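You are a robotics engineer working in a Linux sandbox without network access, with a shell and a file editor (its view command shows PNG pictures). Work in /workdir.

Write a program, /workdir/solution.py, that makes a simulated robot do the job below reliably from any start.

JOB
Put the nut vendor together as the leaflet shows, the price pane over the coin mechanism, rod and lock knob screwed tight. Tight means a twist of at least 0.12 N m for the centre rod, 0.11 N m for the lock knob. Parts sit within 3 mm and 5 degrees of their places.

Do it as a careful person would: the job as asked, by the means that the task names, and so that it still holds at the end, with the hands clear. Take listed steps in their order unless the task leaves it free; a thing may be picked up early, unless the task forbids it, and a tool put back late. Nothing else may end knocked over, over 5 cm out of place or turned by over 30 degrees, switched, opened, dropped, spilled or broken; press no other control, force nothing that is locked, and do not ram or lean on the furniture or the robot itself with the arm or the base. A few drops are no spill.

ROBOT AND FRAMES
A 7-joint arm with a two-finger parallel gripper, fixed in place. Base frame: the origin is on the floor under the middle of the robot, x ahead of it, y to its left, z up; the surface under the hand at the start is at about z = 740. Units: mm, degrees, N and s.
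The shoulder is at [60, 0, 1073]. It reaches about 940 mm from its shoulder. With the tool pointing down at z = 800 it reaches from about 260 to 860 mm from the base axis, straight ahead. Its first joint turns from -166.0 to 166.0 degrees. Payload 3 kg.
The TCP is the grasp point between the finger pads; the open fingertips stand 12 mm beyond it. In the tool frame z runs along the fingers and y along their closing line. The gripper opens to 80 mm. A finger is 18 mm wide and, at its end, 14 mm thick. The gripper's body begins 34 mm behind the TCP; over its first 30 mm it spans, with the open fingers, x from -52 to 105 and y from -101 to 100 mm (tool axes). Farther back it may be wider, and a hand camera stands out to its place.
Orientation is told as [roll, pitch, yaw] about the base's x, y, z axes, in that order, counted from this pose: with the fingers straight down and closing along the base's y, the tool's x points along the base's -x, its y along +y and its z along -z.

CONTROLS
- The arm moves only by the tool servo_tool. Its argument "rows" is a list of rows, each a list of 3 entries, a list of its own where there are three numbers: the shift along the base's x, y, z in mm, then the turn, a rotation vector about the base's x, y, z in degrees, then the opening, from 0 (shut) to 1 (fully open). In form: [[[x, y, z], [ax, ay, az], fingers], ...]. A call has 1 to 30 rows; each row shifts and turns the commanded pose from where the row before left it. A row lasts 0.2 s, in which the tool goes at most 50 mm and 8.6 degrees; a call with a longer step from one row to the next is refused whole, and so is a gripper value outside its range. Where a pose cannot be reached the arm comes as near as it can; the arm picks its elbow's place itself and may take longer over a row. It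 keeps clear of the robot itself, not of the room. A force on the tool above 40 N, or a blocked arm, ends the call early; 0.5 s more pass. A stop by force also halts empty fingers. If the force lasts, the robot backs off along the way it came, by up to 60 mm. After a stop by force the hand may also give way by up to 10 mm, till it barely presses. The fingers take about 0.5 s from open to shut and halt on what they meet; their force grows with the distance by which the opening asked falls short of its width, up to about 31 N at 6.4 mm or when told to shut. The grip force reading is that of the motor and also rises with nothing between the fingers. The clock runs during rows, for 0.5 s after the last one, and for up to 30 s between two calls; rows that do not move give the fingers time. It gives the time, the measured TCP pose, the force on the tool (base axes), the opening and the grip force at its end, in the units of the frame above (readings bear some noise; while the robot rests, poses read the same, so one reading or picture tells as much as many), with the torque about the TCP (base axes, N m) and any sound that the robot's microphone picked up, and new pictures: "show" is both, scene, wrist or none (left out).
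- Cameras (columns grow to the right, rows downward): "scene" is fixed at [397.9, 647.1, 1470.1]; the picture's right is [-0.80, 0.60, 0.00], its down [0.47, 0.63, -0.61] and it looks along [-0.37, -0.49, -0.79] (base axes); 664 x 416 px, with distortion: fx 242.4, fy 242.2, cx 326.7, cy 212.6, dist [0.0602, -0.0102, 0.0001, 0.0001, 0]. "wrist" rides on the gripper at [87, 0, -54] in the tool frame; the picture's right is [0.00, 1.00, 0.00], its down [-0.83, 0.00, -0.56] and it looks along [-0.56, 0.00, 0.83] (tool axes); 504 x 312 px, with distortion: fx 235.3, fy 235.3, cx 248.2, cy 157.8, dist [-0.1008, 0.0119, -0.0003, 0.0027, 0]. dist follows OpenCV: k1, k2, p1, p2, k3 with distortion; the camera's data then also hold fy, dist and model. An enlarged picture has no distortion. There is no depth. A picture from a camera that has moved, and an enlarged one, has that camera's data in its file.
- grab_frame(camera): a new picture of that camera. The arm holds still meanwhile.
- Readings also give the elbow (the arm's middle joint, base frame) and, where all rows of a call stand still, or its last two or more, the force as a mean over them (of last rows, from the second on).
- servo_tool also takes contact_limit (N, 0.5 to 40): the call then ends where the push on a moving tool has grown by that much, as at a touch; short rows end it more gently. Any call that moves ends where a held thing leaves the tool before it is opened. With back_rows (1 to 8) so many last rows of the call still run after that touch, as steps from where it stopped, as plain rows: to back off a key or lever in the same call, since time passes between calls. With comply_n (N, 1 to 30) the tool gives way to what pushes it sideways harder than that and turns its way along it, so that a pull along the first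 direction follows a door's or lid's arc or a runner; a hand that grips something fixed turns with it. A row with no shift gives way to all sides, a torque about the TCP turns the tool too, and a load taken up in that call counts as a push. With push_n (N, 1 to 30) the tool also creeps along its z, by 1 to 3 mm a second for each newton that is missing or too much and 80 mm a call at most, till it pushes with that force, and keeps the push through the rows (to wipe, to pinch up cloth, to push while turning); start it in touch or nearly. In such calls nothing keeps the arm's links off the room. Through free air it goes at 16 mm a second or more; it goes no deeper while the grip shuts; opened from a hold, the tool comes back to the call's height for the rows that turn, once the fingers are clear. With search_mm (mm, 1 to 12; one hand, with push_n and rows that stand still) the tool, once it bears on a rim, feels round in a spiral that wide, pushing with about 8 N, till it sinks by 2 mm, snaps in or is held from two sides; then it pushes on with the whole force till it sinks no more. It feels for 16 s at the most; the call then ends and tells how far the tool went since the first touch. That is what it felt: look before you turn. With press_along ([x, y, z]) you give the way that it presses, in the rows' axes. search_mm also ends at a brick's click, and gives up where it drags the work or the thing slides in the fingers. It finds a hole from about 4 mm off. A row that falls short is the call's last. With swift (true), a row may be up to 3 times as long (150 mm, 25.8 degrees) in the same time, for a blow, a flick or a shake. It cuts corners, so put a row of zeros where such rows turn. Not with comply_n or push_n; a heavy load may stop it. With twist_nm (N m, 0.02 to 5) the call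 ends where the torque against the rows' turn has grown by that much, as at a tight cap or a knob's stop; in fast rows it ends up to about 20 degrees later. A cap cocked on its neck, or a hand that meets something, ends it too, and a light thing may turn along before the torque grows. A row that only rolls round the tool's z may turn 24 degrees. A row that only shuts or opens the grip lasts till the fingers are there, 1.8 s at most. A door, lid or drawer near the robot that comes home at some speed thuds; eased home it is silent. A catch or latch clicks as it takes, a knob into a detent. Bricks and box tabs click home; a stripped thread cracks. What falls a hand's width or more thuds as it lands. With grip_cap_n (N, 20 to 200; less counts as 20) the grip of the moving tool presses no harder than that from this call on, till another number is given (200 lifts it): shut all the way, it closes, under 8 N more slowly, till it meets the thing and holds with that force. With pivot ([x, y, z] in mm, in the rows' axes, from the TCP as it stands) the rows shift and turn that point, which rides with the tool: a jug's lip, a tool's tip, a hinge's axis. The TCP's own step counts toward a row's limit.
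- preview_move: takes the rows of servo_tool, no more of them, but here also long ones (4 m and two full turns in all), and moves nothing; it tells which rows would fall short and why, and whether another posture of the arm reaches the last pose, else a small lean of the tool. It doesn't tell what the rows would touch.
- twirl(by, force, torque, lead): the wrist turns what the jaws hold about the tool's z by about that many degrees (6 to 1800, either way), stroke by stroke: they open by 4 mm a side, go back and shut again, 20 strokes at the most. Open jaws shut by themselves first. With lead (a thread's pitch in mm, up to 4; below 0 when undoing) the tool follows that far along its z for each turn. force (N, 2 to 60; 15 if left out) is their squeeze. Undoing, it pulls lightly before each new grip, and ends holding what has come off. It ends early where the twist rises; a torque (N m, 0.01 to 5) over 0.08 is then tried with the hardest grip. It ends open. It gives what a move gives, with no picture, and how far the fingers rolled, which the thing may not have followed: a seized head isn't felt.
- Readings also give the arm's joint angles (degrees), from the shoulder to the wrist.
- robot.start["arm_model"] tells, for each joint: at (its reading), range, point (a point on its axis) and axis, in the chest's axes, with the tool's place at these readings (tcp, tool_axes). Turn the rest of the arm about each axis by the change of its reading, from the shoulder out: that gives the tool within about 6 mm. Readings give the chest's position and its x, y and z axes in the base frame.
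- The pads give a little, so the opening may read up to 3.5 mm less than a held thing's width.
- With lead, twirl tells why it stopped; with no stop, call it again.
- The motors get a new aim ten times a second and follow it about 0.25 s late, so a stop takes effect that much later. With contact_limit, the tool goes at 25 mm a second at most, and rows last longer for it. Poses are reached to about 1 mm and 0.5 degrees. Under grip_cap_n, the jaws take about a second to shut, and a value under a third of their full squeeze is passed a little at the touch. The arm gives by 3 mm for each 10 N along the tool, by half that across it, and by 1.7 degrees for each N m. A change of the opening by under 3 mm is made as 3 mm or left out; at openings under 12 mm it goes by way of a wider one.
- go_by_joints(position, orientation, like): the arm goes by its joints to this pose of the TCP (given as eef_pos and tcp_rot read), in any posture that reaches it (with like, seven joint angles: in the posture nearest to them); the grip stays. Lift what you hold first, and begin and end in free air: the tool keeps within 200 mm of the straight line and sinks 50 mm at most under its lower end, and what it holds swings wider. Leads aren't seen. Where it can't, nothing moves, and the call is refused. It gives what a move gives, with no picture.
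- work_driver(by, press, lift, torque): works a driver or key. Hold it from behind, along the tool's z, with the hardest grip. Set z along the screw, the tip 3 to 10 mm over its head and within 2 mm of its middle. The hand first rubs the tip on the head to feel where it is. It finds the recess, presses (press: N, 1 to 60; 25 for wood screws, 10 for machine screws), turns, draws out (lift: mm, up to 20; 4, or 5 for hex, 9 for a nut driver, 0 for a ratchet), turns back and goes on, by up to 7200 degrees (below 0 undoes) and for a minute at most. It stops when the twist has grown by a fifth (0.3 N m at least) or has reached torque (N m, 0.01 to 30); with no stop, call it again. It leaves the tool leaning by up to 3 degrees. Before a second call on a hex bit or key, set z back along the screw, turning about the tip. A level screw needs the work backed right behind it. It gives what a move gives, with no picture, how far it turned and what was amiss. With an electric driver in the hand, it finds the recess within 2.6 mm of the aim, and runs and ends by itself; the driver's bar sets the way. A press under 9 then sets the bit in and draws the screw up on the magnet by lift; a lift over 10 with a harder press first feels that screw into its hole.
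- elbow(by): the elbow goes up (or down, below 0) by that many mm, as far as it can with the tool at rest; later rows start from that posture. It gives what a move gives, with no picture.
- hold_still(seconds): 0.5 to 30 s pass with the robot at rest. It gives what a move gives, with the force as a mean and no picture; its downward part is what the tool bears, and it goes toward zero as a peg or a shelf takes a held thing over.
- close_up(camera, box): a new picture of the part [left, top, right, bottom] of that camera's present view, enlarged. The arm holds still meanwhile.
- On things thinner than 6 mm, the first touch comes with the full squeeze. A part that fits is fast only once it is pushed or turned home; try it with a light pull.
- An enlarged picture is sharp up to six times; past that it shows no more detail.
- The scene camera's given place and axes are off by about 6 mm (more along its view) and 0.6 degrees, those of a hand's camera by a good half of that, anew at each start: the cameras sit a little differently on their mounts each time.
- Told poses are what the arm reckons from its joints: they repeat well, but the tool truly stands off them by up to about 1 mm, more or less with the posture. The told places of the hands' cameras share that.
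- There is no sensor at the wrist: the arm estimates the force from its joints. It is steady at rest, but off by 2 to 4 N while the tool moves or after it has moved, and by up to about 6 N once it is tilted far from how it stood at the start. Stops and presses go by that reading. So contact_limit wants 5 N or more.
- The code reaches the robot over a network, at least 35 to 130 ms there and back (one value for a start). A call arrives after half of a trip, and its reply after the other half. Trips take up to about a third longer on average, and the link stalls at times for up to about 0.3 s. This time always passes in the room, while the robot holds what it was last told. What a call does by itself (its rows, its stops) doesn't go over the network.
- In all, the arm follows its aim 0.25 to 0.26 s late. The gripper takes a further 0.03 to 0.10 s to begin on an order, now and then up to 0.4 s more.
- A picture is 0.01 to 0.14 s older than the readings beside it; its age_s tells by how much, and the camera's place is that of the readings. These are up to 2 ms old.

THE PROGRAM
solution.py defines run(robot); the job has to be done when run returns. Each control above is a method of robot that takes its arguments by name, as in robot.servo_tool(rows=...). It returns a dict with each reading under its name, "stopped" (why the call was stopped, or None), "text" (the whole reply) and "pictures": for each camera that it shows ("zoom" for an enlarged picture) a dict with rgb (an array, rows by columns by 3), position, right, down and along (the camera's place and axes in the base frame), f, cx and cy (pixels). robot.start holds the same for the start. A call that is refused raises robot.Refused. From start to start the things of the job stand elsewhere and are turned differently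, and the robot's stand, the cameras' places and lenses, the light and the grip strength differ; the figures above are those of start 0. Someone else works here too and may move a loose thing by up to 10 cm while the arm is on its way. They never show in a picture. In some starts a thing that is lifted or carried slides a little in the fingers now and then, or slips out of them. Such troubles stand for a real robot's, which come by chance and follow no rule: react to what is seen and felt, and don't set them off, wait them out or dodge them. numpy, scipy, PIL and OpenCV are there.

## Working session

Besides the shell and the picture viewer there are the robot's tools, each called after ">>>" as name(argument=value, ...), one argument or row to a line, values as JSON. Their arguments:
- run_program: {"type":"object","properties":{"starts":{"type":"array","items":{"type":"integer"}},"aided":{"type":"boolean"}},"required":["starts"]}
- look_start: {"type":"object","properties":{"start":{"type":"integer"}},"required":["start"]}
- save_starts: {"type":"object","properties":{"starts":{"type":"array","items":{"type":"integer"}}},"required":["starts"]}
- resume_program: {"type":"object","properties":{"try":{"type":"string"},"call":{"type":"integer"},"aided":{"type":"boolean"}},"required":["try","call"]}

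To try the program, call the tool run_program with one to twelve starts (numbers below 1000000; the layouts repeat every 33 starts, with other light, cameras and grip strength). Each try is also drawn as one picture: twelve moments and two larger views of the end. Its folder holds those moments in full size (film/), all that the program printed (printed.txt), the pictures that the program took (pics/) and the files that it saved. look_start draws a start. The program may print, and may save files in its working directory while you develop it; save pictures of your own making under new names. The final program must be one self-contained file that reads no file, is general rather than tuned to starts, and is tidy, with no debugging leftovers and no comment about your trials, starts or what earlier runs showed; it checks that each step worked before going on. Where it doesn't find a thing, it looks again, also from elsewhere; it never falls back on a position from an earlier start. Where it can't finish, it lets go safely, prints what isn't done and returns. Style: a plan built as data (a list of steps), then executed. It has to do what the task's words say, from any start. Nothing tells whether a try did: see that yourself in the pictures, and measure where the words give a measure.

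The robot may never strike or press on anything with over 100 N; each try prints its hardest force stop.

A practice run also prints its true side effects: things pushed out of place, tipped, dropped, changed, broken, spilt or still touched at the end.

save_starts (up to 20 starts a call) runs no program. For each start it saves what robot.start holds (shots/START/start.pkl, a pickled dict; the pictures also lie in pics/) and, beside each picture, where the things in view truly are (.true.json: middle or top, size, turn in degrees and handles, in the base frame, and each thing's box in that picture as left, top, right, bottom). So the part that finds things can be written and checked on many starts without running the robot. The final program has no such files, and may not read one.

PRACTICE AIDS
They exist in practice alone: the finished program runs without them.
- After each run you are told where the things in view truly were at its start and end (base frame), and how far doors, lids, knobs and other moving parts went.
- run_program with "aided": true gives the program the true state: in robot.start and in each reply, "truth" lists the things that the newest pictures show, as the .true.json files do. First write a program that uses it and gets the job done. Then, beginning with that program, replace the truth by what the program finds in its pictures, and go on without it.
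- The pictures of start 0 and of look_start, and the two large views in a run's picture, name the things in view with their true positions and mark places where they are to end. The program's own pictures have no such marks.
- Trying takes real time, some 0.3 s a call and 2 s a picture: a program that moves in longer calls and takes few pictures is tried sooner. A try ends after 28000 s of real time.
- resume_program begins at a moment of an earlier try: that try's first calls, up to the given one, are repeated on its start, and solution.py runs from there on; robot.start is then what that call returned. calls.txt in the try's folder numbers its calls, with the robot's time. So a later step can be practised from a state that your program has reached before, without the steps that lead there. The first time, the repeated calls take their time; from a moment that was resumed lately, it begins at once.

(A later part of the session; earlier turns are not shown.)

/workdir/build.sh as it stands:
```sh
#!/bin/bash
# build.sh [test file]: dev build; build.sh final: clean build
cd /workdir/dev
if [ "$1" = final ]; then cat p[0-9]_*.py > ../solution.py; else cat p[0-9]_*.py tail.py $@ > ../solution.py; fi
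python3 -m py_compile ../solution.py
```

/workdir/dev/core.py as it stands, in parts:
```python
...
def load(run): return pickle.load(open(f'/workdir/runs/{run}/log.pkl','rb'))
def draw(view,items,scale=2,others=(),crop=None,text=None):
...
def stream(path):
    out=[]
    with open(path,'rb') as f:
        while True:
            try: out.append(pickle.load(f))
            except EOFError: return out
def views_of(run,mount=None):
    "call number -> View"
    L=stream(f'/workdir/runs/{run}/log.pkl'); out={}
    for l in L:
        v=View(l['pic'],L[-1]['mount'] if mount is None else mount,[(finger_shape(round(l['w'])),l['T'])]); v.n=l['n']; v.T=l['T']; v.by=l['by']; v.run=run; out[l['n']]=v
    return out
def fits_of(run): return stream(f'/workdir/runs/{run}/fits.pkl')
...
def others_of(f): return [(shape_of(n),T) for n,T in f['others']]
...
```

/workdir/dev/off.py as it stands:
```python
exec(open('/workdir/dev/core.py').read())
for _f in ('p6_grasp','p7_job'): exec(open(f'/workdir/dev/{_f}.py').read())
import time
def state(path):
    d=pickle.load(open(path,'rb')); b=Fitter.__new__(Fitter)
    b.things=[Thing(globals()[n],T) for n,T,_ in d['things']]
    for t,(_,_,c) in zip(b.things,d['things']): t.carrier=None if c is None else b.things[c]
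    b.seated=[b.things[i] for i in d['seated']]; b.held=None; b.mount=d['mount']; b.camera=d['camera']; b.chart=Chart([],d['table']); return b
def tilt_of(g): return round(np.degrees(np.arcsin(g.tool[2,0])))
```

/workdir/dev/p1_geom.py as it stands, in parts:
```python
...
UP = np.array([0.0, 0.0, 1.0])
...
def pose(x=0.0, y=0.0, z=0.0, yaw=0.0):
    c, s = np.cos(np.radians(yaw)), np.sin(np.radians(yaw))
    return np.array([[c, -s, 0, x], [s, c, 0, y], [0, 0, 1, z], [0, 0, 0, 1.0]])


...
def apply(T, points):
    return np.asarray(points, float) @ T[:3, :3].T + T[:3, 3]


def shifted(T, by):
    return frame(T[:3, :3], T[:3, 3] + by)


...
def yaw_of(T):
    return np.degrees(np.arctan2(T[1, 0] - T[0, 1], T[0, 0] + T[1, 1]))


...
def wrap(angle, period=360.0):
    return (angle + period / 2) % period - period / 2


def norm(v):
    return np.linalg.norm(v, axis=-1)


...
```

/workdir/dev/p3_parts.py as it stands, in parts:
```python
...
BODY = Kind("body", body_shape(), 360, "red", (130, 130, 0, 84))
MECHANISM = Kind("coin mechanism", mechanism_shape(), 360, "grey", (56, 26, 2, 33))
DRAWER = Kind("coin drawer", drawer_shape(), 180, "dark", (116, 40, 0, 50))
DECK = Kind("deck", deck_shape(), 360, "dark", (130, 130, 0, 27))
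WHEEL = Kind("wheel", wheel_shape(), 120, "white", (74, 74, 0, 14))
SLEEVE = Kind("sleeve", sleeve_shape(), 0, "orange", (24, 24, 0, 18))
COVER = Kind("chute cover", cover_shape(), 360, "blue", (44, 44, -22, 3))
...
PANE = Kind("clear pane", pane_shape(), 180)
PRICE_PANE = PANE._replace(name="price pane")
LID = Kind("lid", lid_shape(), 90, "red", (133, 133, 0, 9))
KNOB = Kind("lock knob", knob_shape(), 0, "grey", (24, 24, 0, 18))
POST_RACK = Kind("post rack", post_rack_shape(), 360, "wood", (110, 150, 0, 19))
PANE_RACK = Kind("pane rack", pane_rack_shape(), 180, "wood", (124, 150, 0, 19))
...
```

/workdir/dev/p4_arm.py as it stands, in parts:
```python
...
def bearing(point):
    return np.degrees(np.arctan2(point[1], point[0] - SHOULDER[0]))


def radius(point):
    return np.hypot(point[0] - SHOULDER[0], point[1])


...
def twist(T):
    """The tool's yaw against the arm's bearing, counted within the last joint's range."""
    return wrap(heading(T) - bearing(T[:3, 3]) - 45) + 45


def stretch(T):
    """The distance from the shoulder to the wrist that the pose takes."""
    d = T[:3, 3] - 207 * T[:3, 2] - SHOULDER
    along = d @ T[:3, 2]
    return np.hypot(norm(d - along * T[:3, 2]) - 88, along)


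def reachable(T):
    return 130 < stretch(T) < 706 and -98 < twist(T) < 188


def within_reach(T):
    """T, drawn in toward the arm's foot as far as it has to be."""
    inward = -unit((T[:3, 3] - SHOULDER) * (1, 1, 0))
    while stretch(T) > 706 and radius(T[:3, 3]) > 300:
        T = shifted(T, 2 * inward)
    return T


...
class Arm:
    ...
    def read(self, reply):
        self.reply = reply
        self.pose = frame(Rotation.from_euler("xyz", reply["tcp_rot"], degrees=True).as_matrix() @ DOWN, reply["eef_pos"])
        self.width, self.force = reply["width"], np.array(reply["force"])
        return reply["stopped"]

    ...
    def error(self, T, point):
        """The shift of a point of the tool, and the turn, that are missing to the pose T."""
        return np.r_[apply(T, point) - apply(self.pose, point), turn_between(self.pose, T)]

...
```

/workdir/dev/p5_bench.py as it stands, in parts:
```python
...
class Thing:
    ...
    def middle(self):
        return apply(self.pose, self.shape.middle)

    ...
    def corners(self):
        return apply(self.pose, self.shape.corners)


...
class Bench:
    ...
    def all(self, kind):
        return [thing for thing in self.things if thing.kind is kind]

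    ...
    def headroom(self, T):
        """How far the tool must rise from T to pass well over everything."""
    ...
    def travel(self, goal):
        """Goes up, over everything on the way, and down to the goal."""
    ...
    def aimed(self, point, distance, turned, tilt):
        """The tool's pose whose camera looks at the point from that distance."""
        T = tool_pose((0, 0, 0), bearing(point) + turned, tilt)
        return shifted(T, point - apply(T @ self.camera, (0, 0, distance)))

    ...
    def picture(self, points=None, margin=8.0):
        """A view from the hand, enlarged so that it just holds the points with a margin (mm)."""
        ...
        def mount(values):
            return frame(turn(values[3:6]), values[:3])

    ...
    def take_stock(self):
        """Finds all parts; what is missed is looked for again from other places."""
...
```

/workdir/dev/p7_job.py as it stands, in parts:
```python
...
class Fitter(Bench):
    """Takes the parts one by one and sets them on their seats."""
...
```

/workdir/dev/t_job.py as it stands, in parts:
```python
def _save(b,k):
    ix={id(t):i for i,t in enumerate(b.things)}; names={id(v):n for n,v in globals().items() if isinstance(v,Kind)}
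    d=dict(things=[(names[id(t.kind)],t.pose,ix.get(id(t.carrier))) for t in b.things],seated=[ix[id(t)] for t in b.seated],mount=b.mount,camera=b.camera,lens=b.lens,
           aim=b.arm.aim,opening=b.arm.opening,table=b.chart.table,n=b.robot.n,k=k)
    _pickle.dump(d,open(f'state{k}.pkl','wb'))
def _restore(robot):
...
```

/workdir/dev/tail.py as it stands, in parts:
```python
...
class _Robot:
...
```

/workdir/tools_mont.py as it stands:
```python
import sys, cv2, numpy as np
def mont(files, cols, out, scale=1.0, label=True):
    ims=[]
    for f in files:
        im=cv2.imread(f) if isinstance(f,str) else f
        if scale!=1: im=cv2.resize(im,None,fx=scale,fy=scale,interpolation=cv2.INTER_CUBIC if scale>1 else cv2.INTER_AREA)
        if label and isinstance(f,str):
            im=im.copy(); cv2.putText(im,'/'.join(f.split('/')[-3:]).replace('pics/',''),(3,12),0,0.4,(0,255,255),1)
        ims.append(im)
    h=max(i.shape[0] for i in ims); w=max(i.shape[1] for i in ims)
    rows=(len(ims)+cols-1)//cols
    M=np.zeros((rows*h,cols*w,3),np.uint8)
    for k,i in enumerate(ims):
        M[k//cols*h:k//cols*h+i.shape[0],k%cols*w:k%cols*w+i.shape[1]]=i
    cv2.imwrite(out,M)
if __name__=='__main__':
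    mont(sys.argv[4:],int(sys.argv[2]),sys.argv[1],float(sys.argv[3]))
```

>>> resume_program(
  try="019_start3",
  call=312,
  aided=true,
)

```text
start 3: the program ran to its end; ended at 701 s after 27 calls; force stops 0; side effects: none; picture: runs/021_start3/film.png
truly, at the start (base frame, mm): coin drawer middle [550.0, 66.0, 775.0], turned 151.0 degrees; coin mechanism middle [444.0, 221.0, 762.0], turned 15.0 degrees; hopper deck middle [408.0, 525.0, 761.0], turned -39.0 degrees; portion wheel middle [343.0, 383.0, 752.0], turned -45.0 degrees; portion sleeve middle [118.0, 498.0, 750.0], turned 170.0 degrees; portion sleeve middle [383.0, 316.0, 750.0], turned 134.0 degrees; portion sleeve middle [72.0, 561.0, 750.0], turned 107.0 degrees; chute cover middle [231.0, 417.0, 750.0], turned 114.0 degrees; corner post middle [872.0, 157.0, 800.0], turned -74.0 degrees; corner post middle [887.0, 103.0, 800.0], turned -74.0 degrees; corner post middle [920.0, 171.0, 800.0], turned -74.0 degrees; corner post middle [935.0, 118.0, 800.0], turned -74.0 degrees; clear pane middle [766.0, 311.0, 791.0], turned -34.0 degrees; clear pane middle [746.0, 281.0, 791.0], turned -34.0 degrees; clear pane middle [726.0, 251.0, 791.0], turned -34.0 degrees; price pane middle [706.0, 221.0, 791.0], turned -34.0 degrees
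truly, at the end (base frame, mm): hopper deck middle [531.0, 332.0, 840.0], turned -45.0 degrees; portion wheel middle [531.0, 332.0, 841.0], turned -45.0 degrees; portion sleeve middle [506.0, 339.0, 841.0], turned -86.0 degrees; portion sleeve middle [550.0, 350.0, 841.0], turned 51.0 degrees; chute cover middle [517.0, 319.0, 863.0], turned -45.0 degrees; corner post middle [454.0, 332.0, 884.0], turned -45.0 degrees; corner post middle [531.0, 409.0, 884.0], turned -135.0 degrees; corner post middle [531.0, 255.0, 884.0], turned 45.0 degrees; corner post middle [608.0, 333.0, 884.0], turned 46.0 degrees; clear pane middle [766.0, 311.0, 791.0], turned -34.0 degrees; clear pane middle [746.0, 281.0, 791.0], turned -34.0 degrees; clear pane middle [726.0, 251.0, 791.0], turned -34.0 degrees; price pane middle [706.0, 222.0, 791.0], turned -34.0 degrees; vendor lid middle [240.0, 620.0, 751.0], turned 70.0 degrees; centre rod middle [530.0, 332.0, 911.0], turned -38.0 degrees; lock knob middle [630.0, 128.0, 750.0], turned 68.0 degrees
STEP 12 post after call 313 clock 0 real 1
  grasp 15.9 (0, 0, 107) tilt -34 twist 9 104 early 0
    315 recheck POST 0.90/296 at [936.1 117.  745.3] -73.7 d [-0.64 -0.26  0.12] [ 0.1  0.  -0.2]
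  width 13.5 34.5 missed [-0.4  0.6 -0.3] [-1.5  0.1 -0.3]
    318 look_in_hand POST 0.94/162 at [935.3 116.8 745. ] -74.1 d [-0.25  0.53 -0.41] [ 0.3  0.1 -0.2]
  lifted [-1.5 -0.9 -1. ] 13.5
  slip [-0.81 -0.3   0.74] [0.94 0.76 0.77 0.61]
    321 slip POST 0.94/218 at [608.1 334.6 869.9] 44.8 d [-0.55  0.98 -0.15] [0.5 0.3 0. ]
    322 set_down DECK 0.88/366 at [531.5 333.5 817.7] -44.9 d [-0.12  0.24  0.44] [-0.  -0.1  0.1]
  landed [ 0.13 -0.    0.28 -0.12 -0.02 -0.36] [ 0.8 -0.9  1.1]
   #328 stop: stopped in row 9: the force on the tool changed by as much as was asked; the commanded pose now lies on the row's line, as far along as the tool got
  lowered True [ 0.07 -0.1   0.32  0.12  0.02  0.26] [-0.5 -1.7  2. ]
    332 set_down POST 0.84/296 at [609.2 333.2 829.8] 46.1 d [ 0.47 -0.52  1.13] [0.7 0.4 1. ]
STEP 13 price pane after call 332 clock 686 real 45
  grasp 4.0 (0, 0, 91) tilt 0 twist -52 101 early 0
    335 recheck PANE 0.67/244 at [720.4 211.5 745.1] -30.7 d [14.79 -7.59  0.02] [-0.1  0.   2.9]
    335 recheck PANE 0.54/313 at [704.5 218.6 745.1] -33.7 d [-1.06 -0.5   0.02] [-0.6  0.4 -0.2]
    335 recheck PANE 0.79/254 at [705.4 219.2 745.2] -33.5 d [-0.18  0.13  0.07] [-0.1  0.1  0. ]
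    335 recheck PANE 0.50/250 at [708.9 216.2 745.1] -33.2 d [ 3.37 -2.92  0.  ] [-0.2  0.2  0.3]
    335 recheck PANE 0.34/248 at [708.2 217.6 745.1] -34.0 d [ 2.67 -1.52  0.04] [ 0.3 -0.2 -0.4]
    335 recheck PANE 0.28/248 at [706.5 217.9 745.1] -33.9 d [ 0.93 -1.23  0.01] [-0.2  0.2 -0.4]
  width 2.3 34.0 missed [ 0.4  0.4 -0.4] [-1.5 -1.9  1.5]
    338 look_in_hand PANE 0.72/250 at [704.4 219.  745.1] -33.2 d [-0.47  0.23 -0.03] [-0.2  0.1  0.3]
   #339 stop: stopped in row 7: the held thing left the tool; the commanded pose is now the measured one
TROUBLE stuck
```

```bash
cd /workdir && ls runs/021_start3 runs/021_start3/film runs/021_start3/dbg; cat > tmp/a.py <<'P'
exec(open('/workdir/dev/core.py').read())
V=views_of('021_start3'); ims=[]
F=[f for f in fits_of('021_start3') if f['name']=='PANE']
for f in (F[2],F[-1]):
    v=V[f['n'][0]]
    ims.append(np.hstack([draw(v,[],2),draw(v,[(PANE.shape,f['pose'])],2,others_of(f),text=str(f['n']))]))
cv2.imwrite('/workdir/tmp/m.png',np.vstack(ims))
P
python3 tmp/a.py
```

```text
runs/021_start3:
calls.txt
dbg
film
film.png
fits.pkl
log.pkl
pics
printed.txt
solution.py
state12.pkl
state13.pkl

runs/021_start3/dbg:
0315_recheck_POST.jpg
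0318_look_in_hand_POST.jpg
0321_slip_POST.jpg
0322_set_down_DECK.jpg
0332_set_down_POST.jpg
0335_recheck_PANE.jpg
0338_look_in_hand_PANE.jpg

runs/021_start3/film:
00_654s.png
01_654s.png
02_654s.png
03_693s.png
04_693s.png
05_693s.png
06_693s.png
07_693s.png
08_693s.png
09_701s.png
10_701s.png
11_701s.png
```

View /workdir/tmp/m.png

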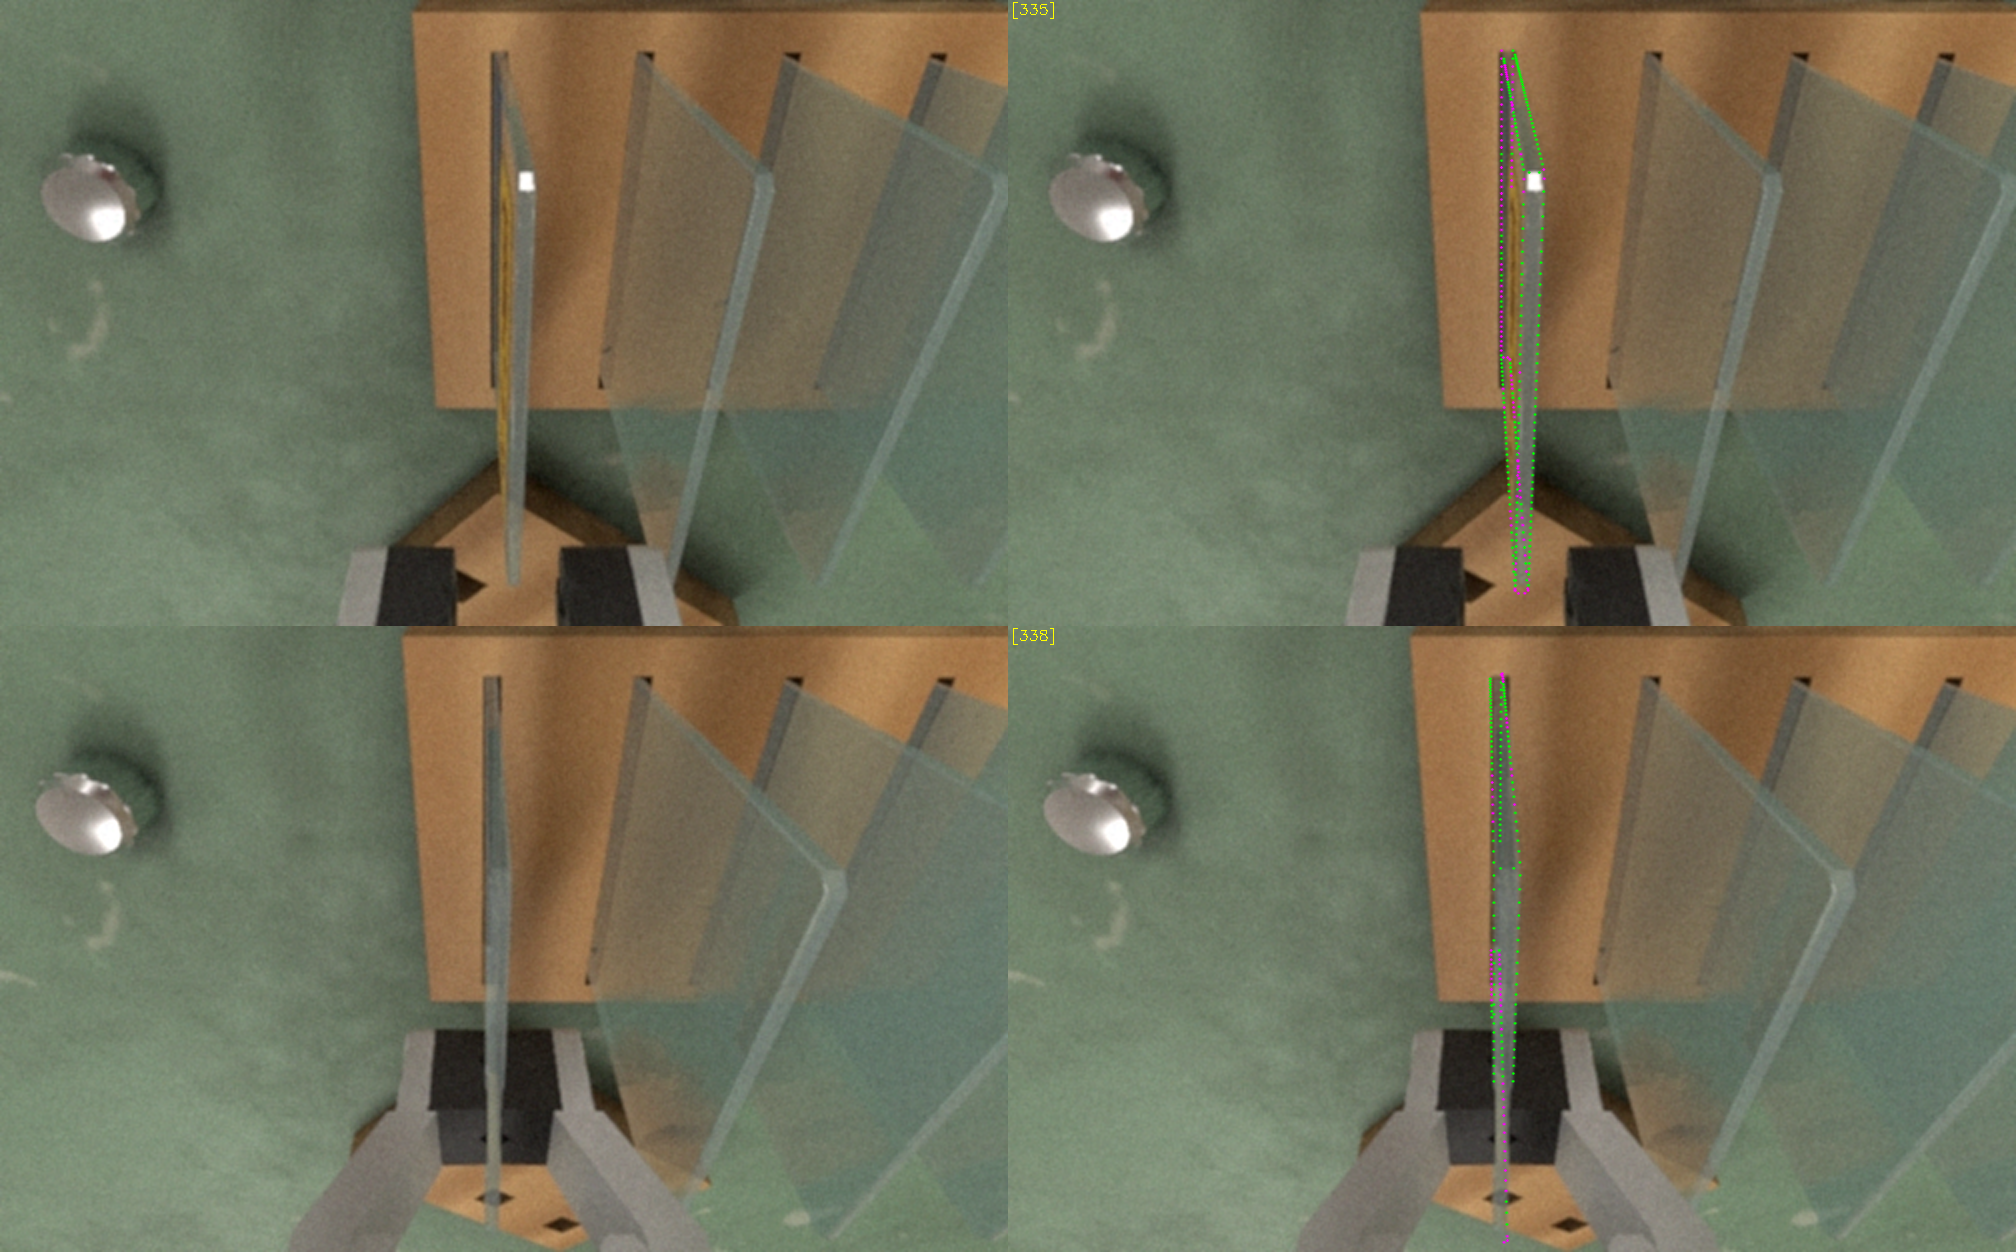

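View /workdir/runs/021_start3/film.png

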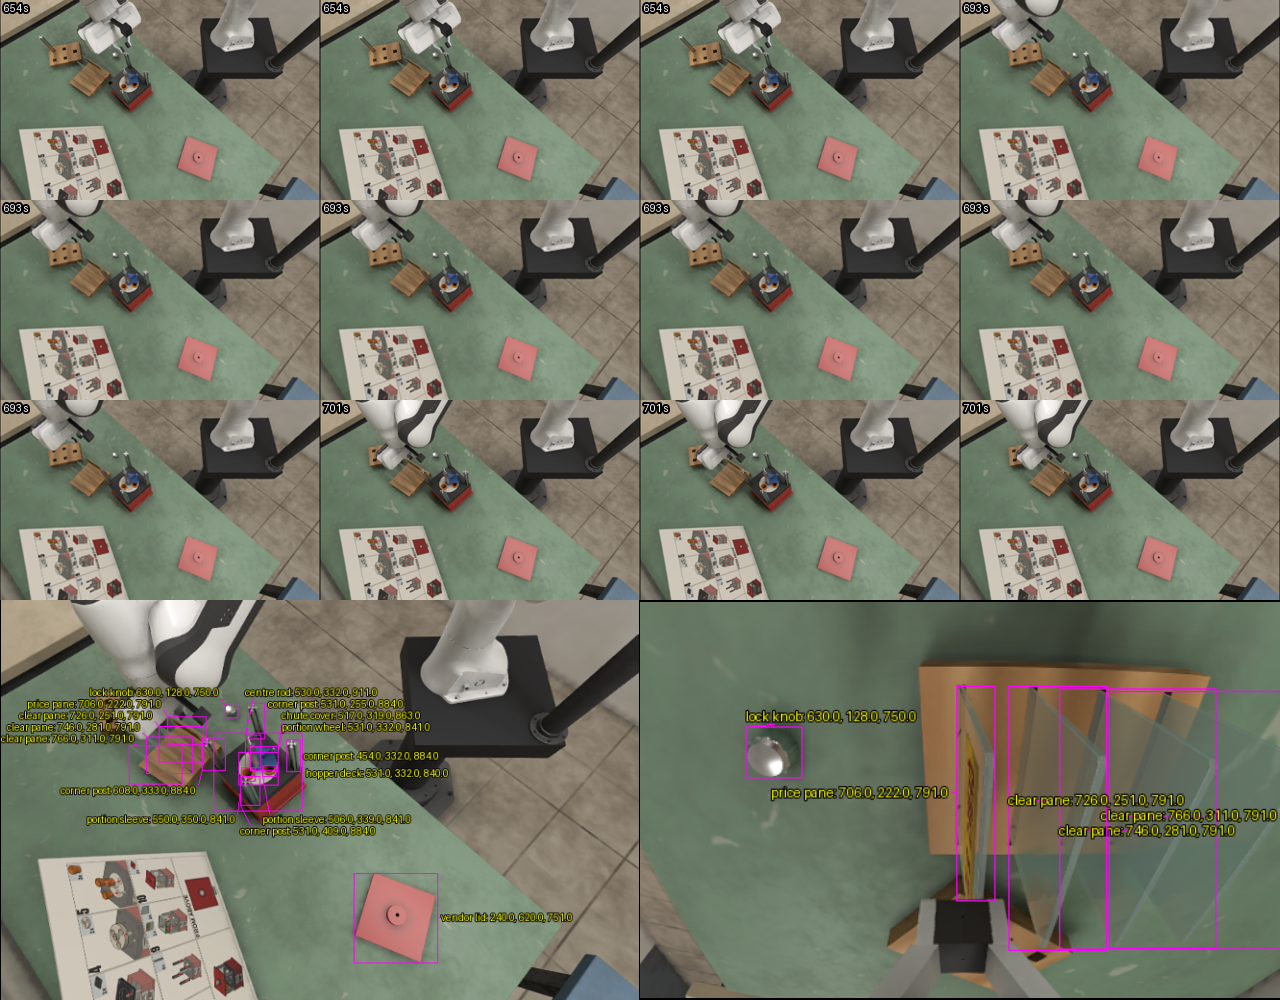

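```bash
cd /workdir && cat > dev/t_x.py <<'P'
def run(robot):
    b,k=_restore(robot); p=b.all(PRICE_PANE)[0]; n=p.pose[:3,1]; label=apply(p.pose,(0,0,64))
    for side in (1,-1):
        yaw=np.degrees(np.arctan2(side*n[1],side*n[0]))
        for tilt in (-10,):
            T=b.aimed(label,230,wrap(yaw-bearing(label)-45)+45,tilt)
            print(side,twist(T),stretch(T),b.headroom(T))
            if not reachable(T): T=b.aimed(label,230,wrap(yaw-bearing(label)-45)+45,10); print(side,twist(T),stretch(T),b.headroom(T))
            b.travel(within_reach(shifted(T,max(0,b.headroom(T))*UP)))
            v=b.picture(p.corners,3); cv2.imwrite(f'side{side}.png',v.rgb[:,:,::-1])
    for by in (20,50,50,-50):
        b.arm.read(robot.elbow(by=by)); print(by,b.arm.reply['joint angles'],b.arm.reply['elbow'],b.arm.error(b.arm.aim,(0,0,0)).round(1),b.arm.reply['clock'])
    print(robot.start.keys())
P
./build.sh t_x.py; python3 - <<'P'
import json,glob,pickle,numpy as np
for s in range(20):
    d=json.load(open(glob.glob(f'/workdir/shots/{s}/pics/*scene.true.json')[0])); d=d if isinstance(d,list) else d['things']
    pp=[t for t in d if t['name']=='price pane'][0]; cp=[t for t in d if t['name']=='clear pane']
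    a=np.radians(pp['yaw']); n=np.array([-np.sin(a),np.cos(a)]); c=np.array(pp['centre'][:2])
    print(s,pp['yaw'],pp['tilt'],[round((np.array(t['centre'][:2])-c)@n) for t in cp],[t['yaw'] for t in cp],'r',[round(np.hypot(t['centre'][0]-60,t['centre'][1])) for t in [pp]+cp],'normal vs bearing',round((pp['yaw']+90-np.degrees(np.arctan2(c[1],c[0]-60))+180)%360-180))
print(pickle.load(open('/workdir/shots/0/start.pkl','rb'))['arm_model'])
P
```

```text
0 -25.0 2 [108, 73, 37] [-25.0, -25.0, -25.0] r [718, 795, 769, 744] normal vs bearing 48
1 -29.0 2 [108, 72, 36] [-29.0, -29.0, -29.0] r [627, 715, 685, 655] normal vs bearing 38
2 -43.0 2 [108, 72, 36] [-43.0, -43.0, -43.0] r [609, 699, 669, 639] normal vs bearing 37
3 -34.0 2 [108, 72, 36] [-34.0, -34.0, -34.0] r [683, 771, 741, 712] normal vs bearing 37
4 -48.0 2 [108, 72, 36] [-48.0, -48.0, -48.0] r [603, 691, 661, 632] normal vs bearing 39
5 -95.0 2 [107, 71, 35] [-95.0, -95.0, -95.0] r [430, 538, 501, 465] normal vs bearing 3
6 -96.0 2 [109, 72, 36] [-96.0, -96.0, -96.0] r [594, 693, 659, 627] normal vs bearing 27
7 -78.0 2 [108, 72, 37] [-78.0, -78.0, -78.0] r [668, 733, 711, 689] normal vs bearing 57
8 -44.0 2 [109, 73, 36] [-44.0, -44.0, -44.0] r [672, 762, 732, 701] normal vs bearing 37
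9 -47.0 2 [108, 72, 36] [-47.0, -47.0, -47.0] r [552, 660, 624, 588] normal vs bearing 4
10 -68.0 2 [108, 71, 35] [-68.0, -68.0, -68.0] r [751, 859, 823, 787] normal vs bearing 1
11 -42.0 2 [108, 72, 35] [-42.0, -42.0, -42.0] r [596, 705, 668, 632] normal vs bearing 1
12 -129.0 2 [108, 72, 36] [-129.0, -129.0, -129.0] r [496, 578, 550, 522] normal vs bearing 44
13 -57.0 2 [108, 72, 36] [-57.0, -57.0, -57.0] r [623, 721, 688, 656] normal vs bearing 26
14 -55.0 2 [108, 72, 37] [-55.0, -55.0, -55.0] r [644, 748, 714, 679] normal vs bearing 15
15 -80.0 2 [108, 72, 37] [-80.0, -80.0, -80.0] r [602, 667, 644, 622] normal vs bearing 57
16 -63.0 2 [108, 72, 36] [-63.0, -63.0, -63.0] r [627, 734, 698, 663] normal vs bearing 11
17 -46.0 2 [108, 72, 36] [-46.0, -46.0, -46.0] r [500, 594, 562, 531] normal vs bearing 34
18 -42.0 2 [108, 72, 36] [-42.0, -42.0, -42.0] r [612, 707, 675, 643] normal vs bearing 30
19 -71.0 2 [108, 72, 36] [-71.0, -71.0, -71.0] r [524, 631, 596, 560] normal vs bearing -2
{'at': [42.24, -18.04, 0.78, 139.28, 0.27, 58.77, 42.84], 'range': [[-164.0, 164.0], [-99.0, 99.0], [-164.0, 164.0], [6.0, 174.0], [-164.0, 164.0], [-33.0, 179.0], [-209.0, 119.0]], 'point': [[60.0, 0.0, 0.0], [60.0, 0.0, 0.0], [-12.5, -65.8, 300.5], [44.8, -12.2, 326.0], [316.7, 240.4, 197.4], [316.7, 240.4, 197.4], [381.3, 300.2, 90.4]], 'axis': [[0.0, 0.0, 1.0], [-0.6722, 0.7403, 0.0], [-0.2293, -0.2082, 0.9508], [-0.6818, 0.7316, -0.0042], [0.627, 0.5814, -0.5185], [-0.68, 0.7332, -0.0002], [0.0001, -0.0001, -1.0]], 'slides': [False, False, False, False, False, False, False], 'tcp': [381.3, 300.2, -9.6], 'tool_axes': [[-1.0, 0.0, -0.0001], [0.0, 1.0, -0.0001], [0.0001, -0.0001, -1.0]]}
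```

>>> resume_program(
  try="019_start3",
  call=312,
  aided=true,
)

```text
start 3: the program crashed; ended at 655 s after 0 calls; force stops 0; side effects: none; picture: runs/022_start3/film.png
truly, at the start (base frame, mm): coin drawer middle [550.0, 66.0, 775.0], turned 151.0 degrees; coin mechanism middle [444.0, 221.0, 762.0], turned 15.0 degrees; hopper deck middle [408.0, 525.0, 761.0], turned -39.0 degrees; portion wheel middle [343.0, 383.0, 752.0], turned -45.0 degrees; portion sleeve middle [118.0, 498.0, 750.0], turned 170.0 degrees; portion sleeve middle [383.0, 316.0, 750.0], turned 134.0 degrees; portion sleeve middle [72.0, 561.0, 750.0], turned 107.0 degrees; chute cover middle [231.0, 417.0, 750.0], turned 114.0 degrees; corner post middle [872.0, 157.0, 800.0], turned -74.0 degrees; corner post middle [887.0, 103.0, 800.0], turned -74.0 degrees; corner post middle [920.0, 171.0, 800.0], turned -74.0 degrees; corner post middle [935.0, 118.0, 800.0], turned -74.0 degrees; clear pane middle [766.0, 311.0, 791.0], turned -34.0 degrees; clear pane middle [746.0, 281.0, 791.0], turned -34.0 degrees; clear pane middle [726.0, 251.0, 791.0], turned -34.0 degrees; price pane middle [706.0, 221.0, 791.0], turned -34.0 degrees
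truly, at the end (base frame, mm): coin mechanism middle [486.0, 287.0, 802.0], turned -45.0 degrees; hopper deck middle [531.0, 332.0, 840.0], turned -45.0 degrees; portion wheel middle [531.0, 332.0, 841.0], turned -45.0 degrees; portion sleeve middle [537.0, 307.0, 841.0], turned -180.0 degrees; portion sleeve middle [506.0, 339.0, 841.0], turned -86.0 degrees; portion sleeve middle [550.0, 350.0, 841.0], turned 51.0 degrees; chute cover middle [517.0, 319.0, 863.0], turned -45.0 degrees; corner post middle [454.0, 332.0, 884.0], turned -45.0 degrees; corner post middle [531.0, 409.0, 884.0], turned -135.0 degrees; corner post middle [531.0, 255.0, 884.0], turned 45.0 degrees; corner post middle [935.0, 118.0, 800.0], turned -74.0 degrees; clear pane middle [766.0, 311.0, 791.0], turned -34.0 degrees; clear pane middle [746.0, 281.0, 791.0], turned -34.0 degrees; clear pane middle [726.0, 251.0, 791.0], turned -34.0 degrees; price pane middle [706.0, 221.0, 791.0], turned -34.0 degrees; vendor lid middle [240.0, 620.0, 751.0], turned 70.0 degrees
Traceback (most recent call last):
  File "solution.py", line 1317, in run
    b,k=_restore(robot); p=b.all(PRICE_PANE)[0]; n=p.pose[:3,1]; label=apply(p.pose,(0,0,64))
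        ^^^^^^^^
NameError: name '_restore' is not defined
```

```bash
cd /workdir && python3 - <<'P'
s=open('dev/t_job.py').read(); i=s.index('def run(robot)')
open('dev/tail2.py','w').write(s[:i]); open('dev/t_job.py','w').write(s[i:])
P
cat dev/tail2.py >> dev/tail.py; rm dev/tail2.py; ./build.sh t_x.py; grep -c _restore solution.py
```

```text
2
```

>>> resume_program(
  try="019_start3",
  call=312,
  aided=true,
)

```text
start 3: the program ran to its end; ended at 672 s after 9 calls; force stops 0; side effects: none; picture: runs/023_start3/film.png
truly, at the start (base frame, mm): coin drawer middle [550.0, 66.0, 775.0], turned 151.0 degrees; coin mechanism middle [444.0, 221.0, 762.0], turned 15.0 degrees; hopper deck middle [408.0, 525.0, 761.0], turned -39.0 degrees; portion wheel middle [343.0, 383.0, 752.0], turned -45.0 degrees; portion sleeve middle [118.0, 498.0, 750.0], turned 170.0 degrees; portion sleeve middle [383.0, 316.0, 750.0], turned 134.0 degrees; portion sleeve middle [72.0, 561.0, 750.0], turned 107.0 degrees; chute cover middle [231.0, 417.0, 750.0], turned 114.0 degrees; corner post middle [872.0, 157.0, 800.0], turned -74.0 degrees; corner post middle [887.0, 103.0, 800.0], turned -74.0 degrees; corner post middle [920.0, 171.0, 800.0], turned -74.0 degrees; corner post middle [935.0, 118.0, 800.0], turned -74.0 degrees; clear pane middle [766.0, 311.0, 791.0], turned -34.0 degrees; clear pane middle [746.0, 281.0, 791.0], turned -34.0 degrees; clear pane middle [726.0, 251.0, 791.0], turned -34.0 degrees; price pane middle [706.0, 221.0, 791.0], turned -34.0 degrees
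truly, at the end (base frame, mm): hopper deck middle [531.0, 332.0, 840.0], turned -45.0 degrees; portion wheel middle [531.0, 332.0, 841.0], turned -45.0 degrees; portion sleeve middle [537.0, 307.0, 841.0], turned -180.0 degrees; portion sleeve middle [506.0, 339.0, 841.0], turned -86.0 degrees; portion sleeve middle [550.0, 350.0, 841.0], turned 51.0 degrees; chute cover middle [517.0, 319.0, 863.0], turned -45.0 degrees; corner post middle [454.0, 332.0, 884.0], turned -45.0 degrees; corner post middle [531.0, 409.0, 884.0], turned -135.0 degrees; corner post middle [531.0, 255.0, 884.0], turned 45.0 degrees; corner post middle [935.0, 118.0, 800.0], turned -74.0 degrees; clear pane middle [766.0, 311.0, 791.0], turned -34.0 degrees; clear pane middle [746.0, 281.0, 791.0], turned -34.0 degrees; clear pane middle [726.0, 251.0, 791.0], turned -34.0 degrees; price pane middle [706.0, 221.0, 791.0], turned -34.0 degrees; vendor lid middle [240.0, 620.0, 751.0], turned 70.0 degrees; centre rod middle [530.0, 332.0, 911.0], turned -38.0 degrees
1 41.352197570800456 519.6163985674181 -91.71001398226126
-1 214.5220877368737 682.832753657898 -66.3500516880465
-1 216.72646553962306 585.4418403813935 -81.39942608114006
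20 [-10.2, 33.5, 33.5, 97.5, -15.8, 46.8, -208.7] [296.0, 3.9, 1298.8] [-0.4  0.6 -3.6 -0.1 -0.1  0.1] 668.7
50 [-10.2, 33.5, 33.5, 97.5, -15.8, 46.8, -208.7] [296.0, 3.9, 1298.8] [-0.5  0.6 -3.6 -0.1 -0.1  0.1] 669.6
50 [-10.2, 33.5, 33.5, 97.5, -15.8, 46.8, -208.7] [296.0, 3.9, 1298.8] [-0.4  0.6 -3.6 -0.1 -0.1  0.1] 670.5
-50 [-30.5, 48.9, 61.8, 95.3, -44.3, 55.8, -193.3] [324.0, -71.1, 1252.0] [-0.3  0.7 -3.7  0.  -0.1  0.1] 672.0
dict_keys(['stopped', 'text', 'clock', 'eef_pos', 'tcp_rot', 'force', 'moment', 'width', 'finger_force', 'joint angles', 'elbow', 'chest position', 'chest axes', 'stops so far', '4.20 times; it has an f, cx and cy of its own', 'truth', 'pictures', 'arm_model'])
```

```bash
cd /workdir && python3 -c "
import cv2,numpy as np
a=[cv2.resize(cv2.imread(f'runs/023_start3/side{s}.png')[::-1,::-1],None,fx=2,fy=2,interpolation=cv2.INTER_CUBIC) for s in (1,-1)]
cv2.imwrite('tmp/m.png',np.hstack(a))"
```

```text
(no output)
```

View /workdir/tmp/m.png

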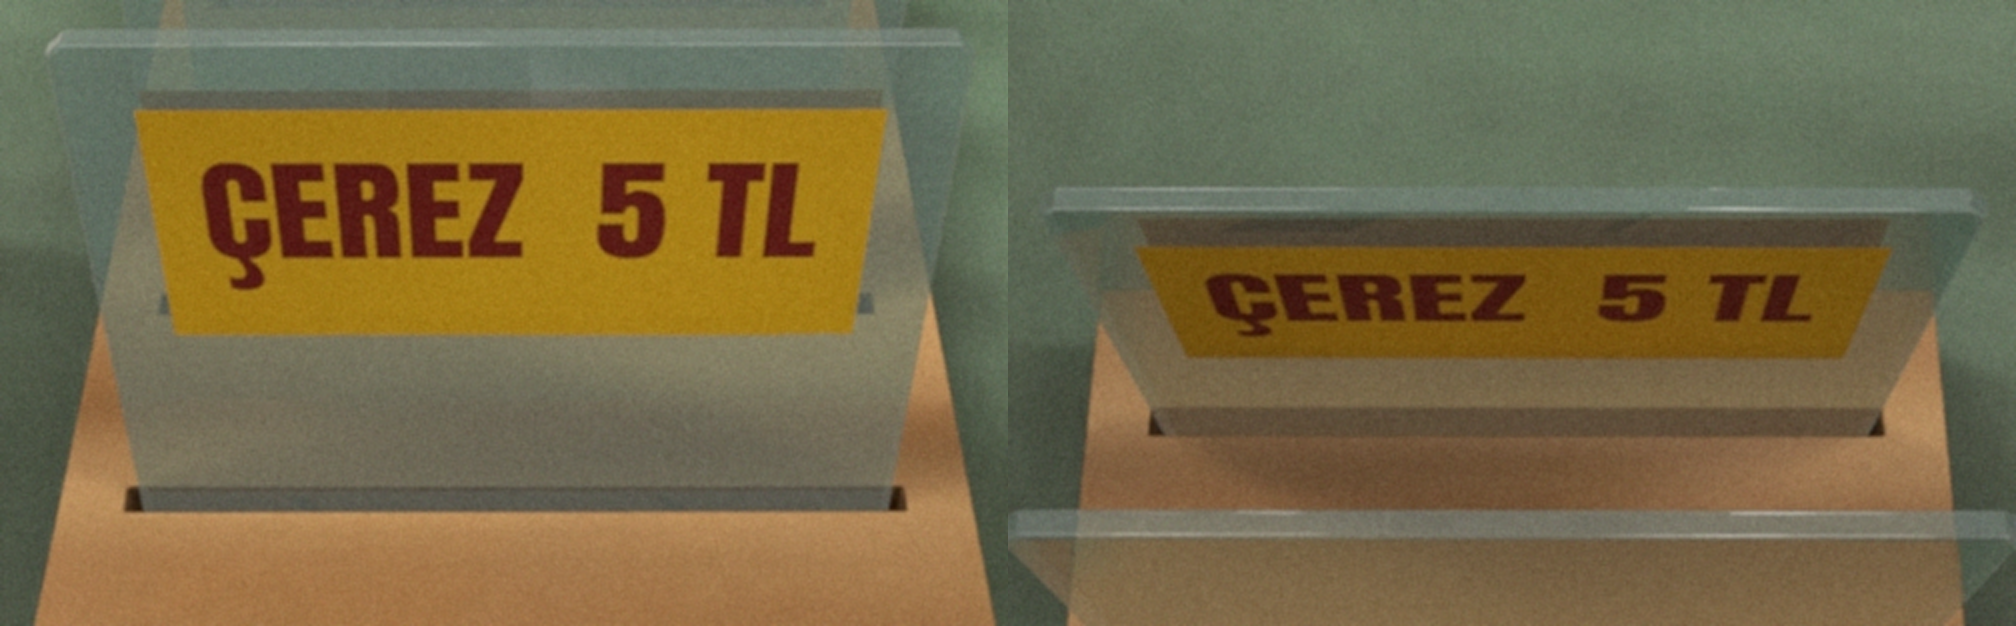

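```bash
cd /workdir && cat > dev/t_cal.py <<'P'
def run(robot):
    global VERBOSE
    VERBOSE=False
    b=Fitter(_Robot(robot)); b.take_stock(); _save(b,0); out=[]
    for kind in (BODY,DECK,LID,WHEEL,DRAWER,MECHANISM,COVER,SLEEVE,KNOB,POST_RACK,PANE_RACK):
        t=min(b.all(kind),key=lambda t:abs(radius(t.middle)-520))
        for turned,tilt,dist in ((170,28,0),(90,0,0),(10,-22,0),(-80,0,0),(0,25,90)):
            top=t.corners[:,2].max(); size=norm(t.shape.high-t.shape.low)
            T=b.aimed(t.middle,150+0.55*size+dist,turned,tilt); T=shifted(T,max(0,b.headroom(T))*UP)
            if not reachable(T): continue
            b.travel(T); pts=t.corners
            if kind in (POST_RACK,PANE_RACK): pts=np.vstack([pts]+[r.corners for r in b.things if r.carrier is t])
            v=b.picture(pts,5); out.append((b.things.index(t),v.n))
    _pickle.dump(out,open('cal.pkl','wb')); print('done',len(out),b.mount[:3,3].round(2))
P
./build.sh t_cal.py
```

```text
(no output)
```

>>> run_program(
  starts=[9,12],
  aided=true,
)

```text
start 9: the program crashed; ended at 250 s after 113 calls; force stops 0; side effects: none; picture: runs/024_start9/film.png
truly, at the start (base frame, mm): coin drawer middle [627.0, 26.0, 775.0], turned 21.0 degrees; coin mechanism middle [490.0, 99.0, 762.0], turned 9.0 degrees; hopper deck middle [258.0, 646.0, 761.0], turned -147.0 degrees; portion wheel middle [154.0, 524.0, 752.0], turned 116.0 degrees; portion sleeve middle [79.0, 479.0, 750.0], turned 111.0 degrees; portion sleeve middle [-9.0, 564.0, 750.0], turned -41.0 degrees; portion sleeve middle [-53.0, 680.0, 750.0], turned 164.0 degrees; chute cover middle [-46.0, 826.0, 750.0], turned -36.0 degrees; corner post middle [693.0, 357.0, 800.0], turned -58.0 degrees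; corner post middle [722.0, 309.0, 800.0], turned -58.0 degrees; corner post middle [735.0, 383.0, 800.0], turned -58.0 degrees; corner post middle [765.0, 335.0, 800.0], turned -58.0 degrees; clear pane middle [568.0, 421.0, 791.0], turned -47.0 degrees; clear pane middle [541.0, 397.0, 791.0], turned -47.0 degrees; clear pane middle [515.0, 372.0, 791.0], turned -47.0 degrees; price pane middle [488.0, 348.0, 791.0], turned -47.0 degrees
truly, at the end (base frame, mm): coin mechanism middle [490.0, 99.0, 762.0], turned 9.0 degrees; hopper deck middle [258.0, 646.0, 761.0], turned -147.0 degrees; portion wheel middle [154.0, 524.0, 752.0], turned 116.0 degrees; portion sleeve middle [79.0, 479.0, 750.0], turned 111.0 degrees; portion sleeve middle [-9.0, 564.0, 750.0], turned -41.0 degrees; portion sleeve middle [-53.0, 680.0, 750.0], turned 164.0 degrees; chute cover middle [-46.0, 826.0, 750.0], turned -36.0 degrees; corner post middle [693.0, 357.0, 800.0], turned -58.0 degrees; corner post middle [722.0, 309.0, 800.0], turned -58.0 degrees; corner post middle [735.0, 383.0, 800.0], turned -58.0 degrees; corner post middle [765.0, 335.0, 800.0], turned -58.0 degrees; clear pane middle [568.0, 421.0, 791.0], turned -47.0 degrees; clear pane middle [541.0, 397.0, 791.0], turned -47.0 degrees; clear pane middle [515.0, 372.0, 791.0], turned -47.0 degrees; price pane middle [488.0, 348.0, 791.0], turned -47.0 degrees; vendor lid middle [115.0, 763.0, 751.0], turned 19.0 degrees
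Traceback (most recent call last):
  File "solution.py", line 1340, in run
    b.travel(T); pts=t.corners
    ~~~~~~~~^^^
  File "solution.py", line 832, in travel
    raise Trouble(f"the arm did not get to its goal: {stopped}")
<run_path>.Trouble: the arm did not get to its goal: None

start 12: the program crashed; ended at 134 s after 59 calls; force stops 0; side effects: none; picture: runs/024_start12/film.png
truly, at the start (base frame, mm): coin drawer middle [394.0, -662.0, 775.0], turned 170.0 degrees; coin mechanism middle [56.0, -827.0, 762.0], turned -161.0 degrees; hopper deck middle [516.0, -373.0, 761.0], turned 96.0 degrees; portion wheel middle [259.0, -148.0, 752.0], turned 164.0 degrees; portion sleeve middle [156.0, -257.0, 750.0], turned -119.0 degrees; portion sleeve middle [425.0, 19.0, 750.0], turned 2.0 degrees; portion sleeve middle [366.0, -19.0, 750.0], turned -57.0 degrees; chute cover middle [450.0, -117.0, 750.0], turned -57.0 degrees; corner post middle [55.0, -617.0, 800.0], turned -133.0 degrees; corner post middle [17.0, -658.0, 800.0], turned -133.0 degrees; corner post middle [92.0, -651.0, 800.0], turned -133.0 degrees; corner post middle [53.0, -692.0, 800.0], turned -133.0 degrees; clear pane middle [205.0, -560.0, 791.0], turned -129.0 degrees; clear pane middle [177.0, -537.0, 791.0], turned -129.0 degrees; clear pane middle [149.0, -514.0, 791.0], turned -129.0 degrees; price pane middle [121.0, -492.0, 791.0], turned -129.0 degrees
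truly, at the end (base frame, mm): coin drawer middle [394.0, -662.0, 775.0], turned 170.0 degrees; coin mechanism middle [56.0, -827.0, 762.0], turned -161.0 degrees; hopper deck middle [516.0, -373.0, 761.0], turned 96.0 degrees; portion wheel middle [259.0, -148.0, 752.0], turned 164.0 degrees; portion sleeve middle [156.0, -257.0, 750.0], turned -119.0 degrees; portion sleeve middle [425.0, 19.0, 750.0], turned 2.0 degrees; portion sleeve middle [366.0, -19.0, 750.0], turned -57.0 degrees; chute cover middle [450.0, -117.0, 750.0], turned -57.0 degrees; corner post middle [55.0, -617.0, 800.0], turned -133.0 degrees; corner post middle [17.0, -658.0, 800.0], turned -133.0 degrees; corner post middle [92.0, -651.0, 800.0], turned -133.0 degrees; corner post middle [53.0, -692.0, 800.0], turned -133.0 degrees; clear pane middle [205.0, -560.0, 791.0], turned -129.0 degrees; clear pane middle [177.0, -537.0, 791.0], turned -129.0 degrees; clear pane middle [149.0, -514.0, 791.0], turned -129.0 degrees; price pane middle [121.0, -492.0, 791.0], turned -129.0 degrees
Traceback (most recent call last):
  File "solution.py", line 1340, in run
    b.travel(T); pts=t.corners
    ~~~~~~~~^^^
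  File "solution.py", line 832, in travel
    raise Trouble(f"the arm did not get to its goal: {stopped}")
<run_path>.Trouble: the arm did not get to its goal: None
```

```bash
cd /workdir && cat > tmp/a.py <<'P'
exec(open('/workdir/dev/off.py').read())
for run in ('024_start9','024_start12'):
    L=stream(f'/workdir/runs/{run}/log.pkl')
    for l in L[-6:]:
        T=l['T']; print(run,l['n'],l['by'],T[:3,3],'r',round(radius(T[:3,3])),'b',round(bearing(T[:3,3])),'tw',round(twist(T)),'tilt',round(np.degrees(np.arcsin(T[2,0]))),'st',round(stretch(T)))
    b=state(f'/workdir/runs/{run}/state0.pkl')
    for t in b.things: print('  ',t.kind.name,t.middle.round(1),round(yaw_of(t.pose),1),end=';')
    print()
P
python3 tmp/a.py; tail -3 runs/024_start12/calls.txt
```

```text
024_start9 101 run [ 631.3   27.2 1001.7] r 572 b 3 tw 0 tilt 25 st 600
024_start9 104 run [458.7  98.9 867.5] r 411 b 14 tw 169 tilt 28 st 246
024_start9 106 run [494.5  78.1 869.5] r 441 b 10 tw 93 tilt 0 st 355
024_start9 108 run [433.2  76.7 853.2] r 381 b 12 tw 12 tilt -22 st 231
024_start9 110 run [480.4 121.3 869.4] r 438 b 16 tw -83 tilt 0 st 349
024_start9 112 run [499.4 103.2 957.9] r 451 b 13 tw 0 tilt 25 st 472
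   leaflet [328.8 912.3 875. ] -47.9;   body [312.5 468.9 804.2] -45.3;   lid [114.  763.5 750.2] 108.5;   deck [257.2 645.4 761. ] -147.6;   post rack [707. 333. 750.] -58.6;   post [692.4 356.9 800.3] -58.6;   post [735.  383.  800.3] -58.6;   post [721.6 309.1 800.3] -58.6;   post [764.2 335.2 800.3] -58.6;   centre rod [664.3 307.  800.3] -58.6;   pane rack [526.1 383.3 749.9] 132.6;   price pane [486.3 346.7 791.7] 132.6;   clear pane [565.9 419.8 791.7] 132.6;   clear pane [539.4 395.4 791.7] 132.6;   clear pane [512.8 371.1 791.7] 132.6;   coin drawer [626.5  26.8 774.5] 20.8;   wheel [153.3 523.5 751. ] 116.0;   chute cover [-46.  825.7 749.9] -35.8;   sleeve [-53.5 680.7 750.2] 40.0;   sleeve [ 79.1 479.4 750.3] 40.0;   sleeve [ -8.8 564.6 750.2] 40.0;   coin mechanism [489.6 100.5 762.1] 9.0;   lock knob [270.8 337.3 749.8] 40.0;
024_start12 48 inspect [ 381.5  -17.7 1070.1] r 322 b -3 tw 0 tilt 30 st 413
024_start12 49 inspect [ 381.5  -17.7 1070.1] r 322 b -3 tw 0 tilt 30 st 413
024_start12 51 inspect [  54.7 -619.1 1108.3] r 619 b -90 tw 0 tilt -2 st 577
024_start12 53 inspect [ 101.4 -386.5 1069.9] r 389 b -84 tw 0 tilt 30 st 471
024_start12 56 run [ 249.9 -364.1  999.2] r 411 b -62 tw 170 tilt 28 st 248
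024_start12 58 run [ 190.4 -417.6  986.1] r 437 b -73 tw 100 tilt 0 st 370
   leaflet [ 642.1 -568.9  875. ] -130.8;   body [ 256.5 -382.9  804.1] -135.3;   lid [ 592.2 -175.1  749.4] 43.6;   deck [ 515.1 -372.2  761.1] 95.3;   post rack [  36.2 -636.6  749.3] -133.4;   post [  55.5 -616.3  799.6] -133.4;   post [  91.8 -650.6  799.5] -133.4;   post [  17.  -656.9  799.6] -133.4;   post [  53.3 -691.3  799.6] -133.4;   centre rod [  -0.1 -602.2  799.6] -133.4;   pane rack [ 161.2 -523.1  749.5] 50.7;   price pane [ 119.5 -488.9  791.3] 50.7;   clear pane [ 203.  -557.4  791.2] 50.7;   clear pane [ 175.2 -534.6  791.2] 50.7;   clear pane [ 147.3 -511.7  791.3] 50.7;   coin drawer [ 394.7 -660.8  774.3] -10.5;   wheel [ 258.6 -147.3  750.5] 43.3;   chute cover [ 449.5 -117.2  749.5] -57.3;   sleeve [ 155.  -255.8  749.9] 40.0;   sleeve [365.1 -18.5 749.9] 50.1;   sleeve [424.4  19.  749.8] 38.8;   coin mechanism [  55.8 -825.6  762.1] -161.7;   lock knob [  99.3 -368.5  749.6] 40.0;
57 130.2 s servo_tool
58 130.3 s close_up
59 134.1 s servo_tool
```

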